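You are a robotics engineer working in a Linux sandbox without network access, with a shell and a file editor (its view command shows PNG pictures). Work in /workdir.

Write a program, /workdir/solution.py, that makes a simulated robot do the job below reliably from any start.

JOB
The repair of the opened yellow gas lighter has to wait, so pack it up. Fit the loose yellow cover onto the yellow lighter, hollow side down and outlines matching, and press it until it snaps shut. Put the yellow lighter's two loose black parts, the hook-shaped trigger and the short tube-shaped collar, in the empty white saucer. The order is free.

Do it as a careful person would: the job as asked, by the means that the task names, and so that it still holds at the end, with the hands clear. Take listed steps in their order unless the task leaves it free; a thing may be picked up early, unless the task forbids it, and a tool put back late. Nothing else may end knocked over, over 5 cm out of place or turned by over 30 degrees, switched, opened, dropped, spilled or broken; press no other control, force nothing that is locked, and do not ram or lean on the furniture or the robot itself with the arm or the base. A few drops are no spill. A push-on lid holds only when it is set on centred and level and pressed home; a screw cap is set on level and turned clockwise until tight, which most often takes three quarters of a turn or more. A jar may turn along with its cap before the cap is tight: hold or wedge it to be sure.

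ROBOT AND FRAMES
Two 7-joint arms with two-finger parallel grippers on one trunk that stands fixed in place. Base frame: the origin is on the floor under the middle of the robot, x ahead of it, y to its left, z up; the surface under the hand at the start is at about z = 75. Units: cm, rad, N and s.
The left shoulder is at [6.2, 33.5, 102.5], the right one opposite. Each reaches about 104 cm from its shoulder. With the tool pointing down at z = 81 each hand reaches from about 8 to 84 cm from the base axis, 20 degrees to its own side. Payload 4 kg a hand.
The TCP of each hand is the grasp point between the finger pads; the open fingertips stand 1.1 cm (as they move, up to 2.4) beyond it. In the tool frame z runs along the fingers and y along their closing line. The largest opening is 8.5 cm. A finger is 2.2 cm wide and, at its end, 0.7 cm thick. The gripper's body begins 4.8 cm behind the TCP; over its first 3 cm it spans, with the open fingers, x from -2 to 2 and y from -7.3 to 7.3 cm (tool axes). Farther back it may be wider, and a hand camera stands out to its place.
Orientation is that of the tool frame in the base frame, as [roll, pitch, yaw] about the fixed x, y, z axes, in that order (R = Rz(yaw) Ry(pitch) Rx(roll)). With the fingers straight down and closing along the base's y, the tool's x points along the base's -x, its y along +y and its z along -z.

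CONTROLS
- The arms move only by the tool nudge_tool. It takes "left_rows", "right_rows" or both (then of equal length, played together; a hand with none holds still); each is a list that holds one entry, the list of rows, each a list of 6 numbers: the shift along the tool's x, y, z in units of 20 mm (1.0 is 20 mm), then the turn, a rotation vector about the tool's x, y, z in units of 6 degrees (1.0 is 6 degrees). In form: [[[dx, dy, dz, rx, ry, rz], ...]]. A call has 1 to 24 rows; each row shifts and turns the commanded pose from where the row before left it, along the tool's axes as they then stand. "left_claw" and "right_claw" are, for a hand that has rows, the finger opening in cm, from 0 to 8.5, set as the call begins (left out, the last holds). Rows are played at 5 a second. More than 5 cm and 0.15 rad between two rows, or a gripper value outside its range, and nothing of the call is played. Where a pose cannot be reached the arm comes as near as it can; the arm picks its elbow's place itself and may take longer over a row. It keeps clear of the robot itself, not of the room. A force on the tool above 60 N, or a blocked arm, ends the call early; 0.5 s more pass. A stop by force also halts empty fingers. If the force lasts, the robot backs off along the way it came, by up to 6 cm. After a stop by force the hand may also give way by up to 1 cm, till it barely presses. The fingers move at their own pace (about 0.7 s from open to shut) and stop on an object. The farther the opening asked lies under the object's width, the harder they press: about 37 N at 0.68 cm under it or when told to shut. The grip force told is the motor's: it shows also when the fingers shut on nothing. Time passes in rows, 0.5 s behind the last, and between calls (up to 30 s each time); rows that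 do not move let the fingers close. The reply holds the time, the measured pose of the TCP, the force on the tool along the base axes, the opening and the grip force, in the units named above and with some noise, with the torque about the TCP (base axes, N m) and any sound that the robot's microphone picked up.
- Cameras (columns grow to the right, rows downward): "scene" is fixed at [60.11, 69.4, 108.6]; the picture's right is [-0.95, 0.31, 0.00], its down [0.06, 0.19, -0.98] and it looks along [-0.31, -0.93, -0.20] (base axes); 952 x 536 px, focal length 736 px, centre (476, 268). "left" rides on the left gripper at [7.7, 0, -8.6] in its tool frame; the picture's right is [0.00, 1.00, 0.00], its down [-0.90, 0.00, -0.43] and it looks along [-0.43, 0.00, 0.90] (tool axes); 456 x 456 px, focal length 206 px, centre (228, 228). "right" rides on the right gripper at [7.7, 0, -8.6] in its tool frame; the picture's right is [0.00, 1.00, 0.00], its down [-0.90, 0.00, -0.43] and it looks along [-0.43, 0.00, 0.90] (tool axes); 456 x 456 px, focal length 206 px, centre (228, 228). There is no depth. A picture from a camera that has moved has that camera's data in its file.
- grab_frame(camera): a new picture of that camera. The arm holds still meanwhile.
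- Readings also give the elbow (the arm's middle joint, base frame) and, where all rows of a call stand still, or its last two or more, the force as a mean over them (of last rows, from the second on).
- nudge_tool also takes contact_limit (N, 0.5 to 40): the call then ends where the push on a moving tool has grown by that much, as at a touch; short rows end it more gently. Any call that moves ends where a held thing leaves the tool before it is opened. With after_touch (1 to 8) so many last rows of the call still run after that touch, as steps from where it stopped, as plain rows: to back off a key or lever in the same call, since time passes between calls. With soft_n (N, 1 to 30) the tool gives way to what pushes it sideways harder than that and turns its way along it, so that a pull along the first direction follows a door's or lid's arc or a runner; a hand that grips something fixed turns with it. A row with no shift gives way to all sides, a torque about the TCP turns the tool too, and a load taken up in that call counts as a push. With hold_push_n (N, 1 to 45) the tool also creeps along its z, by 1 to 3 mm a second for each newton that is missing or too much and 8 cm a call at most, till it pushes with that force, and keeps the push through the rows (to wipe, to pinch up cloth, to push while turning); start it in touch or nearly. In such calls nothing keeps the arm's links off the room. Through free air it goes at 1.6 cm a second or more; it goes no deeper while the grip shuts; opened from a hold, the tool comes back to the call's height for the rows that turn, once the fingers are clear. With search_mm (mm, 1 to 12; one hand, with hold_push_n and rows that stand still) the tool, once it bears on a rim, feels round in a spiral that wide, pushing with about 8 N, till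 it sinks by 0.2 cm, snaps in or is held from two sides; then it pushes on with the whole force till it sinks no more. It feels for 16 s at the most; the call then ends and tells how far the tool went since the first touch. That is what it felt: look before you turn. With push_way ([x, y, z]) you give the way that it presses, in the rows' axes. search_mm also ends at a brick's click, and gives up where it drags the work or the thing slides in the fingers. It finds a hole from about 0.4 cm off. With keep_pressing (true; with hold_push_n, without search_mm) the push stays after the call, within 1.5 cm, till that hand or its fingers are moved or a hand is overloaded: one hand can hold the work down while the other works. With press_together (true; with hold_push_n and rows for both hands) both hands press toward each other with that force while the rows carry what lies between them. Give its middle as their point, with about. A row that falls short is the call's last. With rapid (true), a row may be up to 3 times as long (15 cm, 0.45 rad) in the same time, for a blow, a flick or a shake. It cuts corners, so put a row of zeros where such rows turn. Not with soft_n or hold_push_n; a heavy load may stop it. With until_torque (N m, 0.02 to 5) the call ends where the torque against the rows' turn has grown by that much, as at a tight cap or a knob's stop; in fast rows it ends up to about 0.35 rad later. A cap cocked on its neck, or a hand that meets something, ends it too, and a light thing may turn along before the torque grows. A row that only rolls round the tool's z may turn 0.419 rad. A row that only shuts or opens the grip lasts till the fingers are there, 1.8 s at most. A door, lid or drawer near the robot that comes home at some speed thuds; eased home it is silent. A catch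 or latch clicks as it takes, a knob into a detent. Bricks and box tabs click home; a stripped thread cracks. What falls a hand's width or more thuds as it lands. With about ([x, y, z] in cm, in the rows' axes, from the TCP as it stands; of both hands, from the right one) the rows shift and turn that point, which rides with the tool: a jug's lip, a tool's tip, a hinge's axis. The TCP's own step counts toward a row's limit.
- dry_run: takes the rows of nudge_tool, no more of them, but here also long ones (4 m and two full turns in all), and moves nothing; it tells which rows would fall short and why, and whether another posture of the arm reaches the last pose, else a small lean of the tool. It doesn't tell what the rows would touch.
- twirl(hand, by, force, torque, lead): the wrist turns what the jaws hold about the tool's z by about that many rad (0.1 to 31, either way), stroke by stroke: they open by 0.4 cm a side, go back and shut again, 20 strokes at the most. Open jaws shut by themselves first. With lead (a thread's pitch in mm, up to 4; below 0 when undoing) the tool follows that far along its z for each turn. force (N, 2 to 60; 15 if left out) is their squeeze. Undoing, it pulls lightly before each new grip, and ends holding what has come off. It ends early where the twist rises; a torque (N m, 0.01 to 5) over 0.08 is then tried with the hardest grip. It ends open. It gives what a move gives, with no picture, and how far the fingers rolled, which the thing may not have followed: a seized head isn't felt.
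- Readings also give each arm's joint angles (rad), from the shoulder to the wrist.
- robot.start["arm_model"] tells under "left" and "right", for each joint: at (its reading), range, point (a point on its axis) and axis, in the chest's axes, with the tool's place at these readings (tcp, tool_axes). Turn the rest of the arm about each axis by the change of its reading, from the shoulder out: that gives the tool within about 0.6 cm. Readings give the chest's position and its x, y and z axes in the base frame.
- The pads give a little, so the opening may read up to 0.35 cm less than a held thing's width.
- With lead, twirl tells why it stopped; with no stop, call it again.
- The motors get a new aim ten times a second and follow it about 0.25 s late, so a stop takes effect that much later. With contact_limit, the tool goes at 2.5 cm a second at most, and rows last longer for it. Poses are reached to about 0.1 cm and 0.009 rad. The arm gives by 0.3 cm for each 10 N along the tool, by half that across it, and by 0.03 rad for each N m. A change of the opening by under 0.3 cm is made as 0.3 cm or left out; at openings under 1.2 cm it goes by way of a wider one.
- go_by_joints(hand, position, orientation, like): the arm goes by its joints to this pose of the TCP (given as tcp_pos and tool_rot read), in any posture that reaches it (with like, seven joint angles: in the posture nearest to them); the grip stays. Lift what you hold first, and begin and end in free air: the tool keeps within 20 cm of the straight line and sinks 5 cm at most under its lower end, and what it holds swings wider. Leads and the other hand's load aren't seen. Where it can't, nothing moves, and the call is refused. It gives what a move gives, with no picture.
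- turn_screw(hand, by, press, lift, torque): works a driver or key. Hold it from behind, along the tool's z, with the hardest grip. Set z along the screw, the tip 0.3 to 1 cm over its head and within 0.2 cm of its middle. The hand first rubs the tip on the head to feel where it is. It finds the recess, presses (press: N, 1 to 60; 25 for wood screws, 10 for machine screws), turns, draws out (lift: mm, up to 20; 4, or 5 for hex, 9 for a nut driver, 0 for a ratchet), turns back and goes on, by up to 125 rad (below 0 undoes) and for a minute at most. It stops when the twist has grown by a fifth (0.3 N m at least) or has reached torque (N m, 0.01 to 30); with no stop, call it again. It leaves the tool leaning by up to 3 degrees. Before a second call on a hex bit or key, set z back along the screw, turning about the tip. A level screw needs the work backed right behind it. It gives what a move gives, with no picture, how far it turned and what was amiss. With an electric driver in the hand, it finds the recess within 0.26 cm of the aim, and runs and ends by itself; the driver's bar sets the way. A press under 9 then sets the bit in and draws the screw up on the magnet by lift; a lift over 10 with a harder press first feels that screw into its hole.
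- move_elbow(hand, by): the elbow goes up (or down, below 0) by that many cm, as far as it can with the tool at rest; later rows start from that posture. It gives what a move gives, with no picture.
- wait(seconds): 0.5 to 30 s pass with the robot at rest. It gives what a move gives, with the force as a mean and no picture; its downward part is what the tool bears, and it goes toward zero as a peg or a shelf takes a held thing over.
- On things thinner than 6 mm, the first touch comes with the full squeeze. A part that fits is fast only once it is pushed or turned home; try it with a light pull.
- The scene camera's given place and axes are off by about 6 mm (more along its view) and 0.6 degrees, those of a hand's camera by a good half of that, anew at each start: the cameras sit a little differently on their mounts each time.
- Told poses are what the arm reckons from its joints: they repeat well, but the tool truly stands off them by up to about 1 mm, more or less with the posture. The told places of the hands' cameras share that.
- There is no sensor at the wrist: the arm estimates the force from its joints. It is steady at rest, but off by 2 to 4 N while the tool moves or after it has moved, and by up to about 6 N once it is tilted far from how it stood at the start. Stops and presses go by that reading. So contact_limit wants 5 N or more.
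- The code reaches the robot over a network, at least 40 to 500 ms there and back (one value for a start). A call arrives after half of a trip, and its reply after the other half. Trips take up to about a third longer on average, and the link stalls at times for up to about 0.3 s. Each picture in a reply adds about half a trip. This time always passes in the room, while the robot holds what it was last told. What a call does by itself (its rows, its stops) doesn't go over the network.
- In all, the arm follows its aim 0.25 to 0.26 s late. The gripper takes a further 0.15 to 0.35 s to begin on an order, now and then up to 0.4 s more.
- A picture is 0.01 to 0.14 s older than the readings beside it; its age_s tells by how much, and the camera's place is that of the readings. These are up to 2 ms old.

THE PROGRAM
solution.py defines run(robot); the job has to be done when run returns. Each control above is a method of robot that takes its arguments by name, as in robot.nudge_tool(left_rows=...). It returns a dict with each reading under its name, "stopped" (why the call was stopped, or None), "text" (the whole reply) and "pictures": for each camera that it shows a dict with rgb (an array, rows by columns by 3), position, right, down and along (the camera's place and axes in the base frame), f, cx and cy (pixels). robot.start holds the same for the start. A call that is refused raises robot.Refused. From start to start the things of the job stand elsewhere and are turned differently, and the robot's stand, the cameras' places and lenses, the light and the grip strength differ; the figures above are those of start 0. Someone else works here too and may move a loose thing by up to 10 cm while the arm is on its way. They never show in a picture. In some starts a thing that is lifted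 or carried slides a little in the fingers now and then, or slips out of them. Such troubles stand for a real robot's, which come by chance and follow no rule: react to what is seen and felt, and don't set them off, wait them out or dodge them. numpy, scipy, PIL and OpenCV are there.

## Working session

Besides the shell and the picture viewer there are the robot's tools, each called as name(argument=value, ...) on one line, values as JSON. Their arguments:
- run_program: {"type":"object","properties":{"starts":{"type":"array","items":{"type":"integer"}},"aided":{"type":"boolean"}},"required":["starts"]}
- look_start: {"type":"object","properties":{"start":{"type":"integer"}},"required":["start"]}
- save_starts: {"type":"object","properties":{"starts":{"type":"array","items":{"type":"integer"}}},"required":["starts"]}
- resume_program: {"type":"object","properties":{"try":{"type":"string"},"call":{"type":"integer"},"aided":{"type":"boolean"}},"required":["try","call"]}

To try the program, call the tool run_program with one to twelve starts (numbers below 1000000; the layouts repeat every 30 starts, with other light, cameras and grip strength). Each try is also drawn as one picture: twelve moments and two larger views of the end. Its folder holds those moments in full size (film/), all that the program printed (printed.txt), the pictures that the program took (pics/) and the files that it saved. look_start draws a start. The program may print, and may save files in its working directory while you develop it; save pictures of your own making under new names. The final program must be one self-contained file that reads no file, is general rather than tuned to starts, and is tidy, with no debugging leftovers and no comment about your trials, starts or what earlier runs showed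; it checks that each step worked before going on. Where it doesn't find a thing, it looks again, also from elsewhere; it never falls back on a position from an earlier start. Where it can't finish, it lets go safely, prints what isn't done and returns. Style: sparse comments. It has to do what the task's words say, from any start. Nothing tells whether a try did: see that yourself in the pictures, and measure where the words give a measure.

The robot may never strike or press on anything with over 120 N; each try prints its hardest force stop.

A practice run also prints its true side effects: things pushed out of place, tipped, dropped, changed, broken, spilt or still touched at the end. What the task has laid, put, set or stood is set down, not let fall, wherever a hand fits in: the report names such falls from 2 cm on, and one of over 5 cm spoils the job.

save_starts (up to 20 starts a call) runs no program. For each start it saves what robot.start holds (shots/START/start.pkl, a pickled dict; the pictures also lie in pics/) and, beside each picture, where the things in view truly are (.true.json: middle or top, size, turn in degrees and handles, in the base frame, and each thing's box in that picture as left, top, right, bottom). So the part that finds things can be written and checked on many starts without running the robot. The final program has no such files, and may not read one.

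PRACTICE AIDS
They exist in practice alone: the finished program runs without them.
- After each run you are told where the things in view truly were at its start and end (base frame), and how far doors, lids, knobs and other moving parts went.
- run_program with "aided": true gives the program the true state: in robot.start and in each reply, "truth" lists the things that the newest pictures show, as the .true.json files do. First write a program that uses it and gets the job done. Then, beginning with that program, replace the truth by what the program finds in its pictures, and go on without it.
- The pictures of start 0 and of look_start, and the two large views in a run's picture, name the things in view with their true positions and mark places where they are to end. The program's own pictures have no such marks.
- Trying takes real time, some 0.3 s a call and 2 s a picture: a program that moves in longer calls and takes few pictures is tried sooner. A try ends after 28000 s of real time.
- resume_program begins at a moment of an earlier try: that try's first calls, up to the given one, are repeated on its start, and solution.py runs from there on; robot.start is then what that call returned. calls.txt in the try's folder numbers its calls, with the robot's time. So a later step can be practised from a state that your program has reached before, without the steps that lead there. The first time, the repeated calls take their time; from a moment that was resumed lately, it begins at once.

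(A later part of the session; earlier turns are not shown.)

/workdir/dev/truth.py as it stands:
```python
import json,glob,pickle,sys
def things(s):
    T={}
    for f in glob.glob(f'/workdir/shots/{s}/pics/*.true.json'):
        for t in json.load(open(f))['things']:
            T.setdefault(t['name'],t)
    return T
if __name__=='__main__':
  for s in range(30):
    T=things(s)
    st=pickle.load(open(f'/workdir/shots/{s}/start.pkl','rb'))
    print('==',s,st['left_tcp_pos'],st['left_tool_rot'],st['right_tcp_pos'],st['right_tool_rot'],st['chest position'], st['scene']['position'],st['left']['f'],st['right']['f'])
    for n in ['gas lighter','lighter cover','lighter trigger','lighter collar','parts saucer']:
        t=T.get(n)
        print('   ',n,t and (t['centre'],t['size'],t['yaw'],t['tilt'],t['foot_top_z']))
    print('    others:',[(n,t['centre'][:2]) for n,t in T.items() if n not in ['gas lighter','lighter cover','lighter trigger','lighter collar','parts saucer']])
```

```bash
cd /workdir; python3 -c "
import pickle
s=pickle.load(open('shots/0/start.pkl','rb'))
print(list(s.keys()))"; sed -i "s/st\['scene'\]/st['pictures']['scene']/; s/st\['left'\]/st['pictures']['left']/; s/st\['right'\]/st['pictures']['right']/" dev/truth.py; python3 dev/truth.py | grep -v others; python3 -c "import cv2,scipy,numpy,PIL;print(cv2.__version__,scipy.__version__,numpy.__version__,PIL.__version__)"; python3 -c "import torch" ; python3 -c "import sklearn"; python3 -c "import matplotlib"; which gcc g++; free -g
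```

```text
['stopped', 'text', 'time', 'left_tcp_pos', 'left_tool_rot', 'left_contact_force', 'left_ft_torque', 'left_opening', 'left_finger_force', 'left_joint angles', 'left_elbow', 'right_tcp_pos', 'right_tool_rot', 'right_contact_force', 'right_ft_torque', 'right_opening', 'right_finger_force', 'right_joint angles', 'right_elbow', 'chest position', 'chest axes', 'pictures', 'arm_model']
== 0 [37.62, 2.17, 105.74] [-3.14, 0.001, 3.138] [43.56, -45.1, 106.82] [-3.141, 0.002, 3.14] [-0.01, -0.01, 102.48] [ 60.11  69.4  108.6 ] 206.0 206.0
    gas lighter ([38.1, -4.5, 75.7], [27.0, 4.4, 1.5], 0.0, 0, [75.0, 76.5])
    lighter cover ([37.5, 8.7, 75.5], [15.7, 4.4, 0.9], -90.0, 0, [75.0, 75.9])
    lighter trigger ([35.8, -18.5, 75.4], [2.8, 4.5, 0.8], -128.0, 0, [75.0, 75.8])
    lighter collar ([69.0, -16.6, 75.9], [3.2, 1.9, 1.6], -174.0, 180, [75.1, 76.7])
    parts saucer ([38.7, -46.5, 76.0], [15.0, 14.8, 2.0], -93.0, 0, [75.0, 77.0])
== 1 [37.51, 3.51, 103.99] [3.141, 0.0, -3.141] [45.1, -30.38, 104.05] [-3.141, 0.002, 3.14] [-0.0, 0.01, 102.47] [ 64.34  66.01 126.41] 206.0 206.0
    gas lighter ([43.1, 0.5, 75.7], [27.0, 4.4, 1.5], 0.0, 0, [75.0, 76.5])
    lighter cover ([42.5, 13.7, 75.5], [15.7, 4.4, 0.9], -90.0, 0, [75.0, 75.9])
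    lighter trigger ([36.4, -16.8, 75.4], [2.8, 4.5, 0.8], 41.0, 0, [75.0, 75.8])
    lighter collar ([74.0, -11.6, 75.9], [3.2, 1.9, 1.6], -174.0, 180, [75.1, 76.7])
    parts saucer ([39.4, -34.7, 76.0], [15.0, 14.8, 2.0], 80.0, 0, [75.0, 77.0])
== 2 [52.1, 15.54, 99.5] [-3.142, 0.0, 3.141] [47.34, -26.77, 101.54] [3.14, 0.002, 3.14] [-0.02, -0.01, 102.46] [112.98 -31.65 115.85] 206.0 206.0
    gas lighter ([38.1, 5.5, 75.7], [27.0, 4.4, 1.5], 0.0, 0, [75.0, 76.5])
    lighter cover ([37.5, 18.7, 75.5], [15.7, 4.4, 0.9], -90.0, 0, [75.0, 75.9])
    lighter trigger ([24.5, -11.2, 75.4], [2.8, 4.5, 0.8], -25.0, 0, [75.0, 75.8])
    lighter collar ([69.0, -6.6, 75.9], [3.2, 1.9, 1.6], -174.0, 180, [75.1, 76.7])
    parts saucer ([39.4, -30.6, 76.0], [15.0, 14.8, 2.0], -164.0, 0, [75.0, 77.0])
== 3 [50.27, 37.45, 98.99] [-3.142, 0.0, 3.14] [45.37, -7.16, 106.51] [3.141, 0.0, -3.141] [-0.01, -0.02, 102.49] [122.63  21.78 116.73] 206.0 206.0
    gas lighter ([43.1, 15.5, 75.7], [27.0, 4.4, 1.5], 0.0, 0, [75.0, 76.5])
    lighter cover ([42.5, 28.7, 75.5], [15.7, 4.4, 0.9], -90.0, 0, [75.0, 75.9])
    lighter trigger ([34.4, 21.7, 75.4], [2.8, 4.5, 0.8], 14.0, 0, [75.0, 75.8])
    lighter collar ([74.0, 3.4, 75.9], [3.2, 1.9, 1.6], -174.0, 180, [75.1, 76.7])
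    parts saucer ([36.4, -1.2, 76.0], [15.0, 14.8, 2.0], 59.0, 0, [75.0, 77.0])
== 4 [37.62, -0.74, 105.54] [3.141, 0.0, -3.142] [42.75, -33.52, 107.26] [3.141, 0.0, 3.141] [0.0, -0.01, 102.47] [125.74   2.81 105.79] 206.0 206.0
    gas lighter ([38.1, 0.5, 75.7], [27.0, 4.4, 1.5], 0.0, 0, [75.0, 76.5])
    lighter cover ([37.5, 13.7, 75.5], [15.7, 4.4, 0.9], -90.0, 0, [75.0, 75.9])
    lighter trigger ([28.1, -27.2, 75.4], [2.8, 4.5, 0.8], 154.0, 0, [75.0, 75.8])
    lighter collar ([69.0, -11.6, 75.9], [3.2, 1.9, 1.6], -174.0, 180, [75.1, 76.7])
    parts saucer ([31.4, -46.0, 76.0], [15.0, 14.8, 2.0], 32.0, 0, [75.0, 77.0])
== 5 [52.16, 15.14, 103.2] [-3.14, 0.0, 3.14] [45.55, -29.68, 107.48] [3.141, 0.0, 3.14] [-0.01, 0.01, 102.49] [ 17.37 -93.61 124.09] 206.0 206.0
    gas lighter ([43.1, 5.5, 75.7], [27.0, 4.4, 1.5], 0.0, 0, [75.0, 76.5])
    lighter cover ([42.5, 18.7, 75.5], [15.7, 4.4, 0.9], -90.0, 0, [75.0, 75.9])
    lighter trigger ([39.4, -7.7, 75.4], [2.8, 4.5, 0.8], 110.0, 0, [75.0, 75.8])
    lighter collar ([74.0, -6.6, 75.9], [3.2, 1.9, 1.6], -174.0, 180, [75.1, 76.7])
    parts saucer ([40.0, -40.4, 76.0], [15.0, 14.8, 2.0], 164.0, 0, [75.0, 77.0])
== 6 [49.84, 21.65, 105.64] [3.141, 0.0, 3.142] [43.76, -14.17, 104.47] [3.14, 0.002, -3.141] [0.01, -0.02, 102.47] [121.88  18.25 106.83] 206.0 206.0
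    gas lighter ([41.3, 9.2, 75.7], [27.0, 4.4, 1.5], 13.0, 0, [75.0, 76.5])
    lighter cover ([42.5, 23.7, 75.5], [15.7, 4.4, 0.9], -90.0, 0, [75.0, 75.9])
    lighter trigger ([44.7, -1.7, 75.4], [2.8, 4.5, 0.8], -108.0, 0, [75.0, 75.8])
    lighter collar ([74.0, -1.6, 75.9], [3.2, 1.9, 1.6], -174.0, 180, [75.1, 76.7])
    parts saucer ([40.2, -14.5, 76.0], [15.0, 14.8, 2.0], -11.0, 0, [75.0, 77.0])
== 7 [51.29, 18.1, 102.92] [3.141, 0.0, -3.142] [46.31, -28.54, 102.04] [3.142, 0.002, 3.14] [0.02, 0.02, 102.48] [ 83.62  60.82 123.61] 206.0 206.0
    gas lighter ([45.1, -8.4, 75.7], [27.0, 4.4, 1.5], 50.0, 0, [75.0, 76.5])
    lighter cover ([42.5, 18.7, 75.5], [15.7, 4.4, 0.9], -90.0, 0, [75.0, 75.9])
    lighter trigger ([34.9, 13.0, 75.4], [2.8, 4.5, 0.8], -163.0, 0, [75.0, 75.8])
    lighter collar ([74.0, -6.6, 75.9], [3.2, 1.9, 1.6], -174.0, 180, [75.1, 76.7])
    parts saucer ([49.0, -35.0, 76.0], [15.0, 14.8, 2.0], 93.0, 0, [75.0, 77.0])
== 8 [53.87, 25.07, 99.97] [-3.142, 0.0, 3.142] [48.26, -25.0, 100.8] [3.141, 0.0, 3.14] [-0.01, 0.02, 102.48] [108.18 -53.97 117.81] 206.0 206.0
    gas lighter ([49.0, 1.9, 75.7], [27.0, 4.4, 1.5], 45.0, 0, [75.0, 76.5])
    lighter cover ([42.5, 23.7, 75.5], [15.7, 4.4, 0.9], -90.0, 0, [75.0, 75.9])
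    lighter trigger ([31.7, -5.4, 75.4], [2.8, 4.5, 0.8], 126.0, 0, [75.0, 75.8])
    lighter collar ([74.0, -1.6, 75.9], [3.2, 1.9, 1.6], -174.0, 180, [75.1, 76.7])
    parts saucer ([49.2, -28.7, 76.0], [15.0, 14.8, 2.0], 57.0, 0, [75.0, 77.0])
== 9 [51.98, 15.7, 98.67] [3.14, -0.002, 3.14] [47.01, -27.28, 108.7] [-3.141, 0.0, 3.141] [0.02, -0.0, 102.48] [ 25.66 -83.65 114.89] 206.0 206.0
    gas lighter ([48.1, 5.5, 75.7], [27.0, 4.4, 1.5], 0.0, 0, [75.0, 76.5])
    lighter cover ([47.5, 18.7, 75.5], [15.7, 4.4, 0.9], -90.0, 0, [75.0, 75.9])
    lighter trigger ([53.3, -7.2, 75.4], [2.8, 4.5, 0.8], 35.0, 0, [75.0, 75.8])
    lighter collar ([79.0, -6.6, 75.9], [3.2, 1.9, 1.6], -174.0, 180, [75.1, 76.7])
    parts saucer ([47.3, -23.6, 76.0], [15.0, 14.8, 2.0], 62.0, 0, [75.0, 77.0])
== 10 [54.87, 30.43, 98.73] [3.14, 0.001, 3.141] [51.47, -17.47, 98.13] [3.141, 0.0, 3.14] [0.01, -0.0, 102.49] [125.   -84.95 132.2 ] 206.0 206.0
    gas lighter ([38.1, 15.5, 75.7], [27.0, 4.4, 1.5], 0.0, 0, [75.0, 76.5])
    lighter cover ([37.5, 28.7, 75.5], [15.7, 4.4, 0.9], -90.0, 0, [75.0, 75.9])
    lighter trigger ([38.6, 1.0, 75.4], [2.8, 4.5, 0.8], -133.0, 0, [75.0, 75.8])
    lighter collar ([69.0, 3.4, 75.9], [3.2, 1.9, 1.6], -174.0, 180, [75.1, 76.7])
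    parts saucer ([37.1, -29.2, 76.0], [15.0, 14.8, 2.0], 34.0, 0, [75.0, 77.0])
== 11 [48.8, 23.89, 105.25] [-3.142, 0.0, 3.141] [41.95, -18.92, 107.49] [3.14, 0.0, 3.14] [-0.01, -0.01, 102.48] [ 96.1  -70.62 112.69] 206.0 206.0
    gas lighter ([43.1, 10.5, 75.7], [27.0, 4.4, 1.5], 0.0, 0, [75.0, 76.5])
    lighter cover ([42.5, 23.7, 75.5], [15.7, 4.4, 0.9], -90.0, 0, [75.0, 75.9])
    lighter trigger ([36.3, -3.8, 75.4], [2.8, 4.5, 0.8], -167.0, 0, [75.0, 75.8])
    lighter collar ([74.0, -1.6, 75.9], [3.2, 1.9, 1.6], -174.0, 180, [75.1, 76.7])
    parts saucer ([42.0, -27.3, 76.0], [15.0, 14.8, 2.0], 22.0, 0, [75.0, 77.0])
== 12 [49.63, 22.03, 99.26] [3.142, 0.004, 3.138] [48.64, -24.28, 107.55] [-3.141, 0.002, 3.14] [0.0, -0.0, 102.48] [ 69.92 -87.65 104.6 ] 206.0 206.0
    gas lighter ([43.1, 5.5, 75.7], [27.0, 4.4, 1.5], 0.0, 0, [75.0, 76.5])
    lighter cover ([42.5, 18.7, 75.5], [15.7, 4.4, 0.9], -90.0, 0, [75.0, 75.9])
    lighter trigger ([47.5, -2.1, 75.4], [2.8, 4.5, 0.8], -102.0, 0, [75.0, 75.8])
    lighter collar ([74.0, -6.6, 75.9], [3.2, 1.9, 1.6], -174.0, 180, [75.1, 76.7])
    parts saucer ([50.2, -28.3, 76.0], [15.0, 14.8, 2.0], 4.0, 0, [75.0, 77.0])
== 13 [51.78, 16.48, 102.57] [-3.142, 0.0, 3.14] [49.35, -22.75, 106.79] [-3.142, 0.0, -3.142] [-0.0, 0.0, 102.47] [120.09  16.27 111.24] 206.0 206.0
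    gas lighter ([43.1, 10.5, 75.7], [27.0, 4.4, 1.5], 0.0, 0, [75.0, 76.5])
    lighter cover ([42.5, 23.7, 75.5], [15.7, 4.4, 0.9], -90.0, 0, [75.0, 75.9])
    lighter trigger ([31.0, -8.3, 75.4], [2.8, 4.5, 0.8], -151.0, 0, [75.0, 75.8])
    lighter collar ([74.0, -1.6, 75.9], [3.2, 1.9, 1.6], -174.0, 180, [75.1, 76.7])
    parts saucer ([42.8, -25.7, 76.0], [15.0, 14.8, 2.0], -51.0, 0, [75.0, 77.0])
== 14 [37.53, 2.14, 103.79] [-3.14, 0.0, 3.14] [50.17, -38.75, 105.65] [3.141, 0.002, 3.142] [0.02, -0.0, 102.47] [112.    33.83 119.35] 206.0 206.0
    gas lighter ([43.8, -8.5, 75.7], [27.0, 4.4, 1.5], 2.0, 0, [75.0, 76.5])
    lighter cover ([42.5, 8.7, 75.5], [15.7, 4.4, 0.9], -90.0, 0, [75.0, 75.9])
    lighter trigger ([44.0, -15.5, 75.4], [2.8, 4.5, 0.8], 177.0, 0, [75.0, 75.8])
    lighter collar ([74.0, -16.6, 75.9], [3.2, 1.9, 1.6], -174.0, 180, [75.1, 76.7])
    parts saucer ([37.7, -38.2, 76.0], [15.0, 14.8, 2.0], 27.0, 0, [75.0, 77.0])
== 15 [52.72, 33.88, 101.34] [-3.14, 0.0, 3.142] [51.86, -16.14, 99.47] [3.138, 0.0, -3.14] [-0.01, -0.02, 102.49] [ 84.69 -73.11 122.78] 206.0 206.0
    gas lighter ([43.1, 20.5, 75.7], [27.0, 4.4, 1.5], 0.0, 0, [75.0, 76.5])
    lighter cover ([42.5, 33.7, 75.5], [15.7, 4.4, 0.9], -90.0, 0, [75.0, 75.9])
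    lighter trigger ([43.9, -9.7, 75.4], [2.8, 4.5, 0.8], -13.0, 0, [75.0, 75.8])
    lighter collar ([74.0, 8.4, 75.9], [3.2, 1.9, 1.6], -174.0, 180, [75.1, 76.7])
    parts saucer ([39.2, -25.1, 76.0], [15.0, 14.8, 2.0], -110.0, 0, [75.0, 77.0])
== 16 [53.13, 11.46, 100.03] [3.141, 0.0, -3.141] [47.19, -39.36, 105.63] [3.141, 0.0, -3.141] [-0.02, 0.0, 102.5] [ 90.12 -78.49 104.68] 206.0 206.0
    gas lighter ([43.1, -4.5, 75.7], [27.0, 4.4, 1.5], 0.0, 0, [75.0, 76.5])
    lighter cover ([42.5, 8.7, 75.5], [15.7, 4.4, 0.9], -90.0, 0, [75.0, 75.9])
    lighter trigger ([31.6, -10.6, 75.4], [2.8, 4.5, 0.8], -72.0, 0, [75.0, 75.8])
    lighter collar ([74.0, -16.6, 75.9], [3.2, 1.9, 1.6], -174.0, 180, [75.1, 76.7])
    parts saucer ([38.5, -33.9, 76.0], [15.0, 14.8, 2.0], -94.0, 0, [75.0, 77.0])
== 17 [46.91, 27.42, 102.79] [-3.142, 0.0, -3.142] [53.55, -9.11, 101.66] [3.142, 0.0, 3.142] [0.02, 0.0, 102.47] [116.69  14.1  123.58] 206.0 206.0
    gas lighter ([38.1, 15.5, 75.7], [27.0, 4.4, 1.5], 0.0, 0, [75.0, 76.5])
    lighter cover ([37.5, 28.7, 75.5], [15.7, 4.4, 0.9], -90.0, 0, [75.0, 75.9])
    lighter trigger ([29.0, 5.4, 75.4], [2.8, 4.5, 0.8], 126.0, 0, [75.0, 75.8])
    lighter collar ([69.0, 3.4, 75.9], [3.2, 1.9, 1.6], -174.0, 180, [75.1, 76.7])
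    parts saucer ([30.6, -25.5, 76.0], [15.0, 14.8, 2.0], 165.0, 0, [75.0, 77.0])
== 18 [50.46, 20.15, 102.53] [3.141, 0.0, -3.142] [50.09, -21.05, 103.31] [-3.142, 0.0, -3.141] [-0.01, -0.01, 102.48] [ 99.8  -62.67 109.  ] 206.0 206.0
    gas lighter ([38.1, 10.5, 75.7], [27.0, 4.4, 1.5], 0.0, 0, [75.0, 76.5])
    lighter cover ([37.5, 23.7, 75.5], [15.7, 4.4, 0.9], -90.0, 0, [75.0, 75.9])
    lighter trigger ([41.4, 5.2, 75.4], [2.8, 4.5, 0.8], 77.0, 0, [75.0, 75.8])
    lighter collar ([69.0, -1.6, 75.9], [3.2, 1.9, 1.6], -174.0, 180, [75.1, 76.7])
    parts saucer ([30.3, -27.7, 76.0], [15.0, 14.8, 2.0], 176.0, 0, [75.0, 77.0])
== 19 [42.69, 17.08, 107.03] [-3.142, 0.0, -3.14] [54.25, -24.76, 98.53] [3.141, 0.002, 3.141] [0.0, 0.02, 102.48] [ 20.23  72.22 127.24] 206.0 206.0
    gas lighter ([38.1, 10.5, 75.7], [27.0, 4.4, 1.5], 0.0, 0, [75.0, 76.5])
    lighter cover ([37.5, 23.7, 75.5], [15.7, 4.4, 0.9], -90.0, 0, [75.0, 75.9])
    lighter trigger ([35.0, -1.6, 75.4], [2.8, 4.5, 0.8], 79.0, 0, [75.0, 75.8])
    lighter collar ([69.0, -1.6, 75.9], [3.2, 1.9, 1.6], -174.0, 180, [75.1, 76.7])
    parts saucer ([35.8, -39.1, 76.0], [15.0, 14.8, 2.0], 10.0, 0, [75.0, 77.0])
== 20 [49.56, 22.22, 98.15] [3.141, 0.0, -3.142] [49.89, -21.5, 100.45] [-3.142, 0.0, 3.141] [-0.01, -0.01, 102.48] [ 29.77  77.9  113.22] 206.0 206.0
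    gas lighter ([42.4, 9.3, 75.7], [27.0, 4.4, 1.5], -5.0, 0, [75.0, 76.5])
    lighter cover ([42.5, 23.7, 75.5], [15.7, 4.4, 0.9], -90.0, 0, [75.0, 75.9])
    lighter trigger ([47.0, -6.8, 75.4], [2.8, 4.5, 0.8], -90.0, 0, [75.0, 75.8])
    lighter collar ([74.0, -1.6, 75.9], [3.2, 1.9, 1.6], -174.0, 180, [75.1, 76.7])
    parts saucer ([45.3, -24.8, 76.0], [15.0, 14.8, 2.0], -81.0, 0, [75.0, 77.0])
== 21 [44.34, 12.17, 104.39] [3.141, 0.0, -3.141] [54.07, -31.79, 99.34] [-3.142, 0.0, 3.14] [0.0, 0.01, 102.49] [126.14 -37.99 128.43] 206.0 206.0
    gas lighter ([42.5, 2.9, 75.7], [27.0, 4.4, 1.5], 20.0, 0, [75.0, 76.5])
    lighter cover ([42.5, 18.7, 75.5], [15.7, 4.4, 0.9], -90.0, 0, [75.0, 75.9])
    lighter trigger ([44.5, -8.9, 75.4], [2.8, 4.5, 0.8], -31.0, 0, [75.0, 75.8])
    lighter collar ([74.0, -6.6, 75.9], [3.2, 1.9, 1.6], -174.0, 180, [75.1, 76.7])
    parts saucer ([42.4, -41.2, 76.0], [15.0, 14.8, 2.0], 51.0, 0, [75.0, 77.0])
== 22 [48.2, 25.08, 104.89] [-3.142, 0.0, 3.14] [42.4, -17.87, 108.88] [-3.141, 0.001, 3.141] [0.01, -0.0, 102.48] [130.04 -20.73 107.55] 206.0 206.0
    gas lighter ([46.3, 7.6, 75.7], [27.0, 4.4, 1.5], 178.0, 0, [74.9, 76.6])
    lighter cover ([47.5, 23.7, 75.5], [15.7, 4.4, 0.9], -90.0, 0, [75.0, 75.9])
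    lighter trigger ([51.4, -0.1, 75.4], [2.8, 4.5, 0.8], 53.0, 0, [75.0, 75.8])
    lighter collar ([79.0, -1.6, 75.9], [3.2, 1.9, 1.6], -174.0, 180, [75.1, 76.7])
    parts saucer ([44.0, -19.6, 76.0], [15.0, 14.8, 2.0], -73.0, 0, [75.0, 77.0])
== 23 [42.98, 16.48, 106.86] [-3.142, 0.0, 3.141] [42.34, -17.99, 106.92] [3.14, 0.002, 3.141] [-0.01, 0.0, 102.49] [155.74 -34.71 131.23] 206.0 206.0
    gas lighter ([43.1, 10.5, 75.7], [27.0, 4.4, 1.5], 0.0, 0, [75.0, 76.5])
    lighter cover ([42.5, 23.7, 75.5], [15.7, 4.4, 0.9], -90.0, 0, [75.0, 75.9])
    lighter trigger ([39.9, 2.7, 75.4], [2.8, 4.5, 0.8], -112.0, 0, [75.0, 75.8])
    lighter collar ([74.0, -1.6, 75.9], [3.2, 1.9, 1.6], -174.0, 180, [75.1, 76.7])
    parts saucer ([42.4, -24.9, 76.0], [15.0, 14.8, 2.0], 36.0, 0, [75.0, 77.0])
== 24 [42.37, 17.81, 108.7] [3.141, 0.0, -3.142] [48.06, -25.41, 103.77] [-3.141, 0.0, 3.14] [-0.0, 0.0, 102.49] [116.8  -65.94 115.3 ] 206.0 206.0
    gas lighter ([48.1, 5.5, 75.7], [27.0, 4.4, 1.5], 0.0, 0, [75.0, 76.5])
    lighter cover ([47.5, 18.7, 75.5], [15.7, 4.4, 0.9], -90.0, 0, [75.0, 75.9])
    lighter trigger ([54.2, -1.0, 75.4], [2.8, 4.5, 0.8], -114.0, 0, [75.0, 75.8])
    lighter collar ([79.0, -6.6, 75.9], [3.2, 1.9, 1.6], -174.0, 180, [75.1, 76.7])
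    parts saucer ([51.5, -35.3, 76.0], [15.0, 14.8, 2.0], 48.0, 0, [75.0, 77.0])
== 25 [43.69, 14.37, 105.96] [3.141, 0.0, 3.141] [47.82, -25.82, 106.01] [3.142, 0.002, -3.142] [-0.01, -0.01, 102.46] [112.56  49.09 106.45] 206.0 206.0
    gas lighter ([48.1, 5.5, 75.7], [27.0, 4.4, 1.5], 0.0, 0, [75.0, 76.5])
    lighter cover ([47.5, 18.7, 75.5], [15.7, 4.4, 0.9], -90.0, 0, [75.0, 75.9])
    lighter trigger ([53.9, -2.4, 75.4], [2.8, 4.5, 0.8], -43.0, 0, [75.0, 75.8])
    lighter collar ([79.0, -6.6, 75.9], [3.2, 1.9, 1.6], -174.0, 180, [75.1, 76.7])
    parts saucer ([43.6, -30.7, 76.0], [15.0, 14.8, 2.0], 138.0, 0, [75.0, 77.0])
== 26 [53.5, 26.15, 98.25] [3.142, 0.002, 3.14] [42.15, -18.35, 106.99] [3.14, 0.002, 3.142] [-0.02, -0.0, 102.49] [138.94 -62.53 138.52] 206.0 206.0
    gas lighter ([41.0, 13.4, 75.7], [27.0, 4.4, 1.5], 13.0, 0, [75.0, 76.5])
    lighter cover ([42.5, 28.7, 75.5], [15.7, 4.4, 0.9], -90.0, 0, [75.0, 75.9])
    lighter trigger ([36.0, -2.7, 75.4], [2.8, 4.5, 0.8], -160.0, 0, [75.0, 75.8])
    lighter collar ([74.0, 3.4, 75.9], [3.2, 1.9, 1.6], -174.0, 180, [75.1, 76.7])
    parts saucer ([45.6, -26.2, 76.0], [15.0, 14.8, 2.0], -71.0, 0, [75.0, 77.0])
== 27 [47.36, 26.61, 106.05] [-3.14, -0.004, -3.136] [51.65, -16.78, 102.9] [-3.14, -0.002, 3.14] [0.0, -0.01, 102.47] [157.6  -18.25 116.69] 206.0 206.0
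    gas lighter ([40.2, 7.3, 75.7], [27.0, 4.4, 1.5], 34.0, 0, [75.0, 76.5])
    lighter cover ([42.5, 28.7, 75.5], [15.7, 4.4, 0.9], -90.0, 0, [75.0, 75.9])
    lighter trigger ([48.8, 25.0, 75.4], [2.8, 4.5, 0.8], 147.0, 0, [75.0, 75.8])
    lighter collar ([74.0, 3.4, 75.9], [3.2, 1.9, 1.6], -174.0, 180, [75.1, 76.7])
    parts saucer ([48.9, -19.8, 76.0], [15.0, 14.8, 2.0], -74.0, 0, [75.0, 77.0])
== 28 [52.67, 13.22, 101.02] [3.142, -0.001, 3.141] [50.02, -21.16, 102.9] [3.141, 0.0, 3.141] [-0.01, -0.01, 102.47] [129.1   -9.33 111.58] 206.0 206.0
    gas lighter ([43.1, 5.5, 75.7], [27.0, 4.4, 1.5], 0.0, 0, [75.0, 76.5])
    lighter cover ([42.5, 18.7, 75.5], [15.7, 4.4, 0.9], -90.0, 0, [75.0, 75.9])
    lighter trigger ([45.3, -3.4, 75.4], [2.8, 4.5, 0.8], 88.0, 0, [75.0, 75.8])
    lighter collar ([74.0, -6.6, 75.9], [3.2, 1.9, 1.6], -174.0, 180, [75.1, 76.7])
    parts saucer ([36.9, -33.1, 76.0], [15.0, 14.8, 2.0], 20.0, 0, [75.0, 77.0])
== 29 [48.53, 24.37, 107.22] [-3.141, 0.0, 3.14] [42.13, -18.54, 106.75] [-3.141, 0.002, -3.142] [-0.02, -0.01, 102.48] [100.46 -52.55 106.35] 206.0 206.0
    gas lighter ([38.1, 5.5, 75.7], [27.0, 4.4, 1.5], 0.0, 0, [75.0, 76.5])
    lighter cover ([37.5, 18.7, 75.5], [15.7, 4.4, 0.9], -90.0, 0, [75.0, 75.9])
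    lighter trigger ([35.6, -3.6, 75.4], [2.8, 4.5, 0.8], 140.0, 0, [75.0, 75.8])
    lighter collar ([69.0, -6.6, 75.9], [3.2, 1.9, 1.6], -174.0, 180, [75.1, 76.7])
    parts saucer ([33.5, -17.3, 76.0], [15.0, 14.8, 2.0], -173.0, 0, [75.0, 77.0])
4.12.0 1.16.1 2.3.5 12.3.0
               total        used        free      shared  buff/cache   available
Mem:               3           0           3           0           0           3
Swap:              0           0           0Traceback (most recent call last):
  File "<string>", line 1, in <module>
    import torch
ModuleNotFoundError: No module named 'torch'
Traceback (most recent call last):
  File "<string>", line 1, in <module>
    import sklearn
ModuleNotFoundError: No module named 'sklearn'
Traceback (most recent call last):
  File "<string>", line 1, in <module>
    import matplotlib
ModuleNotFoundError: No module named 'matplotlib'
which: no gcc in (/usr/local/sbin:/usr/local/bin:/usr/sbin:/usr/bin:/sbin:/bin)
which: no g++ in (/usr/local/sbin:/usr/local/bin:/usr/sbin:/usr/bin:/sbin:/bin)
```

```bash
cd /workdir; python3 dev/truth.py | grep others | cut -c1-700; cat > dev/mont.py <<'E'
import pickle,cv2,numpy as np
for cam,cols,sc in (('left',5,0.8),('right',5,0.8),('scene',3,0.66)):
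  for part in range(2):
    ims=[]
    for s in range(part*15,part*15+15):
        st=pickle.load(open(f'/workdir/shots/{s}/start.pkl','rb'))
        im=cv2.resize(st['pictures'][cam]['rgb'][...,::-1].copy(),None,fx=sc,fy=sc,interpolation=cv2.INTER_AREA)
        cv2.putText(im,str(s),(5,25),0,0.9,(0,0,255),2)
        ims.append(im)
    cv2.imwrite(f'/workdir/dev/m_{cam}{part}.png',np.vstack([np.hstack(ims[i:i+cols]) for i in range(0,15,cols)]))
E
python3 dev/mont.py
```

```text
    others: [('ignition wire', [35.5, -4.2]), ('yellow lighter igniter button', [32.7, -3.9]), ('gas hose', [34.8, -4.5]), ('can cap', [75.0, -58.0]), ('nozzle insulator', [58.7, -10.5]), ('candle snuffer', [53.6, -66.6]), ('lace mat', [65.0, -5.0]), ('butane can', [75.0, -58.0]), ('tape roll', [62.2, 19.5]), ('small screwdriver', [62.5, -15.7]), ('sponge', [63.0, -71.0])]
    others: [('yellow lighter gas lever', [36.6, 0.1]), ('yellow lighter igniter button', [37.7, 1.1]), ('ignition wire', [40.5, 0.8]), ('yellow lighter flame lever', [35.7, -1.2]), ('gas hose', [39.8, 0.5]), ('small screwdriver', [67.5, -10.7]), ('nozzle insulator', [63.7, -5.5]), ('can cap', [80.0, -53.0]), ('lace mat', [70.0, 0.0])]
    others: [('tape roll', [62.2, 29.5]), ('lace mat', [65.0, 5.0]), ('nozzle insulator', [58.7, -0.5]), ('ignition wire', [35.5, 5.8]), ('gas hose', [34.8, 5.5]), ('yellow lighter igniter button', [32.7, 6.1]), ('yellow lighter gas lever', [31.6, 5.1]), ('yellow lighter flame lever', [30.7, 3.8]), ('small screwdriver', [62.5, -5.7]), ('case screw', [71.6, 0.4]), ('spare slide catch', [76.0, 7.4])]
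    others: [('tape roll', [67.2, 39.5]), ('tweezers', [60.5, 52.6]), ('tweezer arm', [60.0, 53.1]), ('tape strip', [71.6, 45.4]), ('ignition wire', [40.5, 15.8]), ('gas hose', [39.8, 15.5]), ('yellow lighter igniter button', [37.7, 16.1]), ('pliers', [59.8, 61.2]), ('tape tile', [73.5, 47.5])]
    others: [('ignition wire', [35.5, 0.8]), ('gas hose', [34.8, 0.5]), ('yellow lighter gas lever', [31.6, 0.1]), ('yellow lighter flame lever', [30.7, -1.2]), ('nozzle insulator', [58.7, -5.5]), ('small screwdriver', [62.5, -10.7]), ('can cap', [75.0, -53.0]), ('lace mat', [65.0, 0.0]), ('spare screw', [61.5, 16.4]), ('candle snuffer', [53.6, -61.7])]
    others: [('ignition wire', [40.5, 5.8]), ('gas hose', [39.8, 5.5]), ('yellow lighter igniter button', [37.7, 6.1]), ('yellow lighter gas lever', [36.6, 5.1]), ('yellow lighter flame lever', [35.7, 3.8]), ('tape roll', [67.2, 29.5]), ('lace mat', [70.0, 5.0]), ('small screwdriver', [67.5, -5.7]), ('tweezers', [60.5, 42.6]), ('tweezer arm', [60.0, 43.1]), ('spare slide catch', [81.0, 7.4])]
    others: [('ignition wire', [38.7, 8.9]), ('gas hose', [38.0, 8.4]), ('spare screw', [66.5, 26.4]), ('yellow lighter gas lever', [35.0, 7.4]), ('yellow lighter flame lever', [34.4, 5.9]), ('tape roll', [67.2, 34.5]), ('small screwdriver', [67.5, -0.7]), ('nozzle insulator', [63.7, 4.5]), ('lace mat', [70.0, 10.0]), ('tweezers', [60.5, 47.6]), ('tweezer arm', [60.0, 48.1])]
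    others: [('yellow lighter flame lever', [41.6, -15.2]), ('yellow lighter gas lever', [41.2, -13.7]), ('yellow lighter igniter button', [41.1, -12.1]), ('gas hose', [43.0, -11.0]), ('ignition wire', [43.2, -10.2]), ('tape roll', [67.2, 29.5]), ('nozzle insulator', [63.7, -0.5]), ('lace mat', [70.0, 5.0]), ('tweezers', [60.5, 42.6]), ('small screwdriver', [67.5, -5.7]), ('tweezer arm', [60.0, 43.1])]
    others: [('tape roll', [67.2, 34.5]), ('yellow lighter flame lever', [44.9, -4.6]), ('yellow lighter gas lever', [44.6, -3.0]), ('lace mat', [70.0, 10.0]), ('nozzle insulator', [63.7, 4.5]), ('tweezers', [60.5, 47.6]), ('tweezer arm', [60.0, 48.1]), ('yellow lighter igniter button', [44.7, -1.5]), ('gas hose', [46.6, -0.5]), ('ignition wire', [46.9, 0.3]), ('tape tile', [73.5, 42.5])]
    others: [('ignition wire', [45.5, 5.8]), ('gas hose', [44.8, 5.5]), ('yellow lighter igniter button', [42.7, 6.1]), ('yellow lighter gas lever', [41.6, 5.1]), ('yellow lighter flame lever', [40.7, 3.8]), ('tape roll', [72.2, 29.5]), ('lace mat', [75.0, 5.0]), ('tweezers', [65.5, 42.6]), ('small screwdriver', [72.5, -5.7]), ('tweezer arm', [65.0, 43.1]), ('tape tile', [78.5, 37.5])]
    others: [('tape roll', [62.2, 39.5]), ('lace mat', [65.0, 15.0]), ('small screwdriver', [62.5, 4.3]), ('can cap', [75.0, -38.0]), ('tape tile', [68.5, 47.5]), ('tweezers', [55.5, 52.6]), ('tweezer arm', [55.0, 53.1]), ('ignition wire', [35.5, 15.8]), ('spare slide catch', [76.0, 17.4]), ('butane can', [75.0, -38.0]), ('candle snuffer', [53.6, -46.7])]
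    others: [('ignition wire', [40.5, 10.8]), ('gas hose', [39.8, 10.5]), ('yellow lighter gas lever', [36.6, 10.1]), ('yellow lighter flame lever', [35.7, 8.8]), ('tape roll', [67.2, 34.5]), ('nozzle insulator', [63.7, 4.5]), ('lace mat', [70.0, 10.0]), ('tweezers', [60.5, 47.6]), ('tweezer arm', [60.0, 48.1]), ('small screwdriver', [67.5, -0.7]), ('tape tile', [73.5, 42.5])]
    others: [('ignition wire', [40.5, 5.8]), ('tape roll', [67.2, 29.5]), ('gas hose', [39.8, 5.5]), ('yellow lighter igniter button', [37.7, 6.1]), ('yellow lighter gas lever', [36.6, 5.1]), ('yellow lighter flame lever', [35.7, 3.8]), ('tweezers', [60.5, 42.6]), ('tweezer arm', [60.0, 43.1]), ('nozzle insulator', [63.7, -0.5]), ('lace mat', [70.0, 5.0]), ('tape tile', [73.5, 37.5])]
    others: [('ignition wire', [40.5, 10.8]), ('gas hose', [39.8, 10.5]), ('yellow lighter gas lever', [36.6, 10.1]), ('nozzle insulator', [63.7, 4.5]), ('yellow lighter flame lever', [35.7, 8.8]), ('spare screw', [66.5, 26.4]), ('lace mat', [70.0, 10.0]), ('tape roll', [67.2, 34.5]), ('small screwdriver', [67.5, -0.7]), ('case screw', [76.6, 5.4]), ('can cap', [80.0, -43.0])]
    others: [('ignition wire', [41.2, -8.3]), ('yellow lighter gas lever', [37.3, -9.1]), ('gas hose', [40.4, -8.6]), ('yellow lighter flame lever', [36.4, -10.4]), ('can cap', [80.0, -58.0]), ('small screwdriver', [67.5, -15.7]), ('nozzle insulator', [63.7, -10.5]), ('butane can', [80.0, -58.0]), ('candle snuffer', [58.6, -66.7]), ('lace mat', [70.0, -5.0]), ('tape roll', [67.2, 19.5])]
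    others: [('tape roll', [67.2, 44.5]), ('ignition wire', [40.5, 20.8]), ('gas hose', [39.8, 20.5]), ('yellow lighter igniter button', [37.7, 21.1]), ('yellow lighter gas lever', [36.6, 20.1]), ('can cap', [80.0, -33.0]), ('yellow lighter flame lever', [35.7, 18.8]), ('nozzle insulator', [63.7, 14.5]), ('lace mat', [70.0, 20.0]), ('small screwdriver', [67.5, 9.3]), ('tweezers', [60.5, 57.6])]
    others: [('tape roll', [67.2, 19.5]), ('ignition wire', [40.5, -4.2]), ('gas hose', [39.8, -4.5]), ('yellow lighter igniter button', [37.7, -3.9]), ('tweezers', [60.5, 32.6]), ('yellow lighter gas lever', [36.6, -4.9]), ('tweezer arm', [60.0, 33.1]), ('lace mat', [70.0, -5.0]), ('yellow lighter flame lever', [35.7, -6.2]), ('nozzle insulator', [63.7, -10.5]), ('tape tile', [73.5, 27.5])]
    others: [('small screwdriver', [62.5, 4.3]), ('ignition wire', [35.5, 15.8]), ('gas hose', [34.8, 15.5]), ('yellow lighter igniter button', [32.7, 16.1]), ('nozzle insulator', [58.7, 9.5]), ('tape roll', [62.2, 39.5]), ('yellow lighter gas lever', [31.6, 15.1]), ('yellow lighter flame lever', [30.7, 13.8]), ('lace mat', [65.0, 15.0]), ('can cap', [75.0, -38.0]), ('tweezers', [55.5, 52.6])]
    others: [('ignition wire', [35.5, 10.8]), ('tape roll', [62.2, 34.5]), ('nozzle insulator', [58.7, 4.5]), ('gas hose', [34.8, 10.5]), ('lace mat', [65.0, 10.0]), ('yellow lighter igniter button', [32.7, 11.1]), ('yellow lighter gas lever', [31.6, 10.1]), ('small screwdriver', [62.5, -0.7]), ('yellow lighter flame lever', [30.7, 8.8]), ('can cap', [75.0, -43.0]), ('spare slide catch', [76.0, 12.4])]
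    others: [('can cap', [75.0, -43.0]), ('small screwdriver', [62.5, -0.7]), ('butane can', [75.0, -43.0]), ('ignition wire', [35.5, 10.8]), ('gas hose', [34.8, 10.5]), ('yellow lighter igniter button', [32.7, 11.1]), ('yellow lighter gas lever', [31.6, 10.1]), ('yellow lighter flame lever', [30.7, 8.8]), ('candle snuffer', [53.6, -51.6]), ('nozzle insulator', [58.7, 4.5]), ('sponge', [63.0, -56.0])]
    others: [('ignition wire', [39.8, 9.9]), ('gas hose', [39.0, 9.6]), ('yellow lighter igniter button', [37.0, 10.4]), ('yellow lighter gas lever', [35.8, 9.5]), ('yellow lighter flame lever', [34.8, 8.3]), ('tape roll', [67.2, 34.5]), ('nozzle insulator', [63.7, 4.5]), ('lace mat', [70.0, 10.0]), ('small screwdriver', [67.5, -0.7]), ('tweezers', [60.5, 47.6]), ('tweezer arm', [60.0, 48.1])]
    others: [('ignition wire', [39.9, 2.3]), ('can cap', [80.0, -48.0]), ('yellow lighter flame lever', [36.0, -1.3]), ('small screwdriver', [67.5, -5.7]), ('butane can', [80.0, -48.0]), ('candle snuffer', [58.6, -56.7]), ('nozzle insulator', [63.7, -0.5]), ('sponge', [68.0, -61.0]), ('lace mat', [70.0, 5.0]), ('tape roll', [67.2, 29.5]), ('tweezers', [60.5, 42.6])]
    others: [('yellow lighter flame lever', [53.8, 9.0]), ('ignition wire', [48.9, 7.2]), ('tape roll', [72.2, 34.5]), ('tweezers', [65.5, 47.6]), ('tweezer arm', [65.0, 48.1]), ('nozzle insulator', [68.7, 4.5]), ('lace mat', [75.0, 10.0])]
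    others: [('ignition wire', [40.5, 10.8]), ('gas hose', [39.8, 10.5]), ('small screwdriver', [67.5, -0.7]), ('lace mat', [70.0, 10.0]), ('tape roll', [67.2, 34.5])]
    others: [('ignition wire', [45.5, 5.8]), ('yellow lighter gas lever', [41.6, 5.1]), ('gas hose', [44.8, 5.5]), ('yellow lighter flame lever', [40.7, 3.8]), ('small screwdriver', [72.5, -5.7]), ('nozzle insulator', [68.7, -0.5])]
    others: [('ignition wire', [45.5, 5.8]), ('yellow lighter igniter button', [42.7, 6.1]), ('yellow lighter gas lever', [41.6, 5.1]), ('gas hose', [44.8, 5.5]), ('yellow lighter flame lever', [40.7, 3.8]), ('small screwdriver', [72.5, -5.7]), ('nozzle insulator', [68.7, -0.5]), ('tape roll', [72.2, 29.5]), ('lace mat', [75.0, 5.0])]
    others: [('tape roll', [67.2, 39.5]), ('ignition wire', [38.4, 13.1]), ('lace mat', [70.0, 15.0]), ('gas hose', [37.7, 12.6]), ('yellow lighter igniter button', [35.6, 12.8]), ('yellow lighter gas lever', [34.7, 11.5]), ('yellow lighter flame lever', [34.2, 10.0]), ('small screwdriver', [67.5, 4.3]), ('tweezers', [60.5, 52.6]), ('tweezer arm', [60.0, 53.1]), ('spare slide catch', [81.0, 17.4])]
    others: [('small screwdriver', [67.5, 4.3]), ('yellow lighter flame lever', [35.0, 1.7]), ('can cap', [80.0, -38.0]), ('yellow lighter gas lever', [35.0, 3.3]), ('ignition wire', [37.9, 6.0]), ('gas hose', [37.5, 5.3]), ('tape roll', [67.2, 39.5]), ('yellow lighter igniter button', [35.4, 4.8]), ('lace mat', [70.0, 15.0]), ('butane can', [80.0, -38.0]), ('candle snuffer', [58.6, -46.7])]
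    others: [('ignition wire', [40.5, 5.8]), ('gas hose', [39.8, 5.5]), ('yellow lighter igniter button', [37.7, 6.1]), ('yellow lighter gas lever', [36.6, 5.1]), ('nozzle insulator', [63.7, -0.5]), ('yellow lighter flame lever', [35.7, 3.8]), ('lace mat', [70.0, 5.0]), ('tape roll', [67.2, 29.5]), ('small screwdriver', [67.5, -5.7]), ('case screw', [76.6, 0.4]), ('spare slide catch', [81.0, 7.4])]
    others: [('tape roll', [62.2, 29.5]), ('tweezers', [55.5, 42.6]), ('small screwdriver', [62.5, -5.7]), ('tweezer arm', [55.0, 43.1]), ('ignition wire', [35.5, 5.8]), ('gas hose', [34.8, 5.5]), ('yellow lighter igniter button', [32.7, 6.1]), ('nozzle insulator', [58.7, -0.5]), ('yellow lighter flame lever', [30.7, 3.8]), ('tape tile', [68.5, 37.5]), ('yellow lighter gas lever', [31.6, 5.1])]
```

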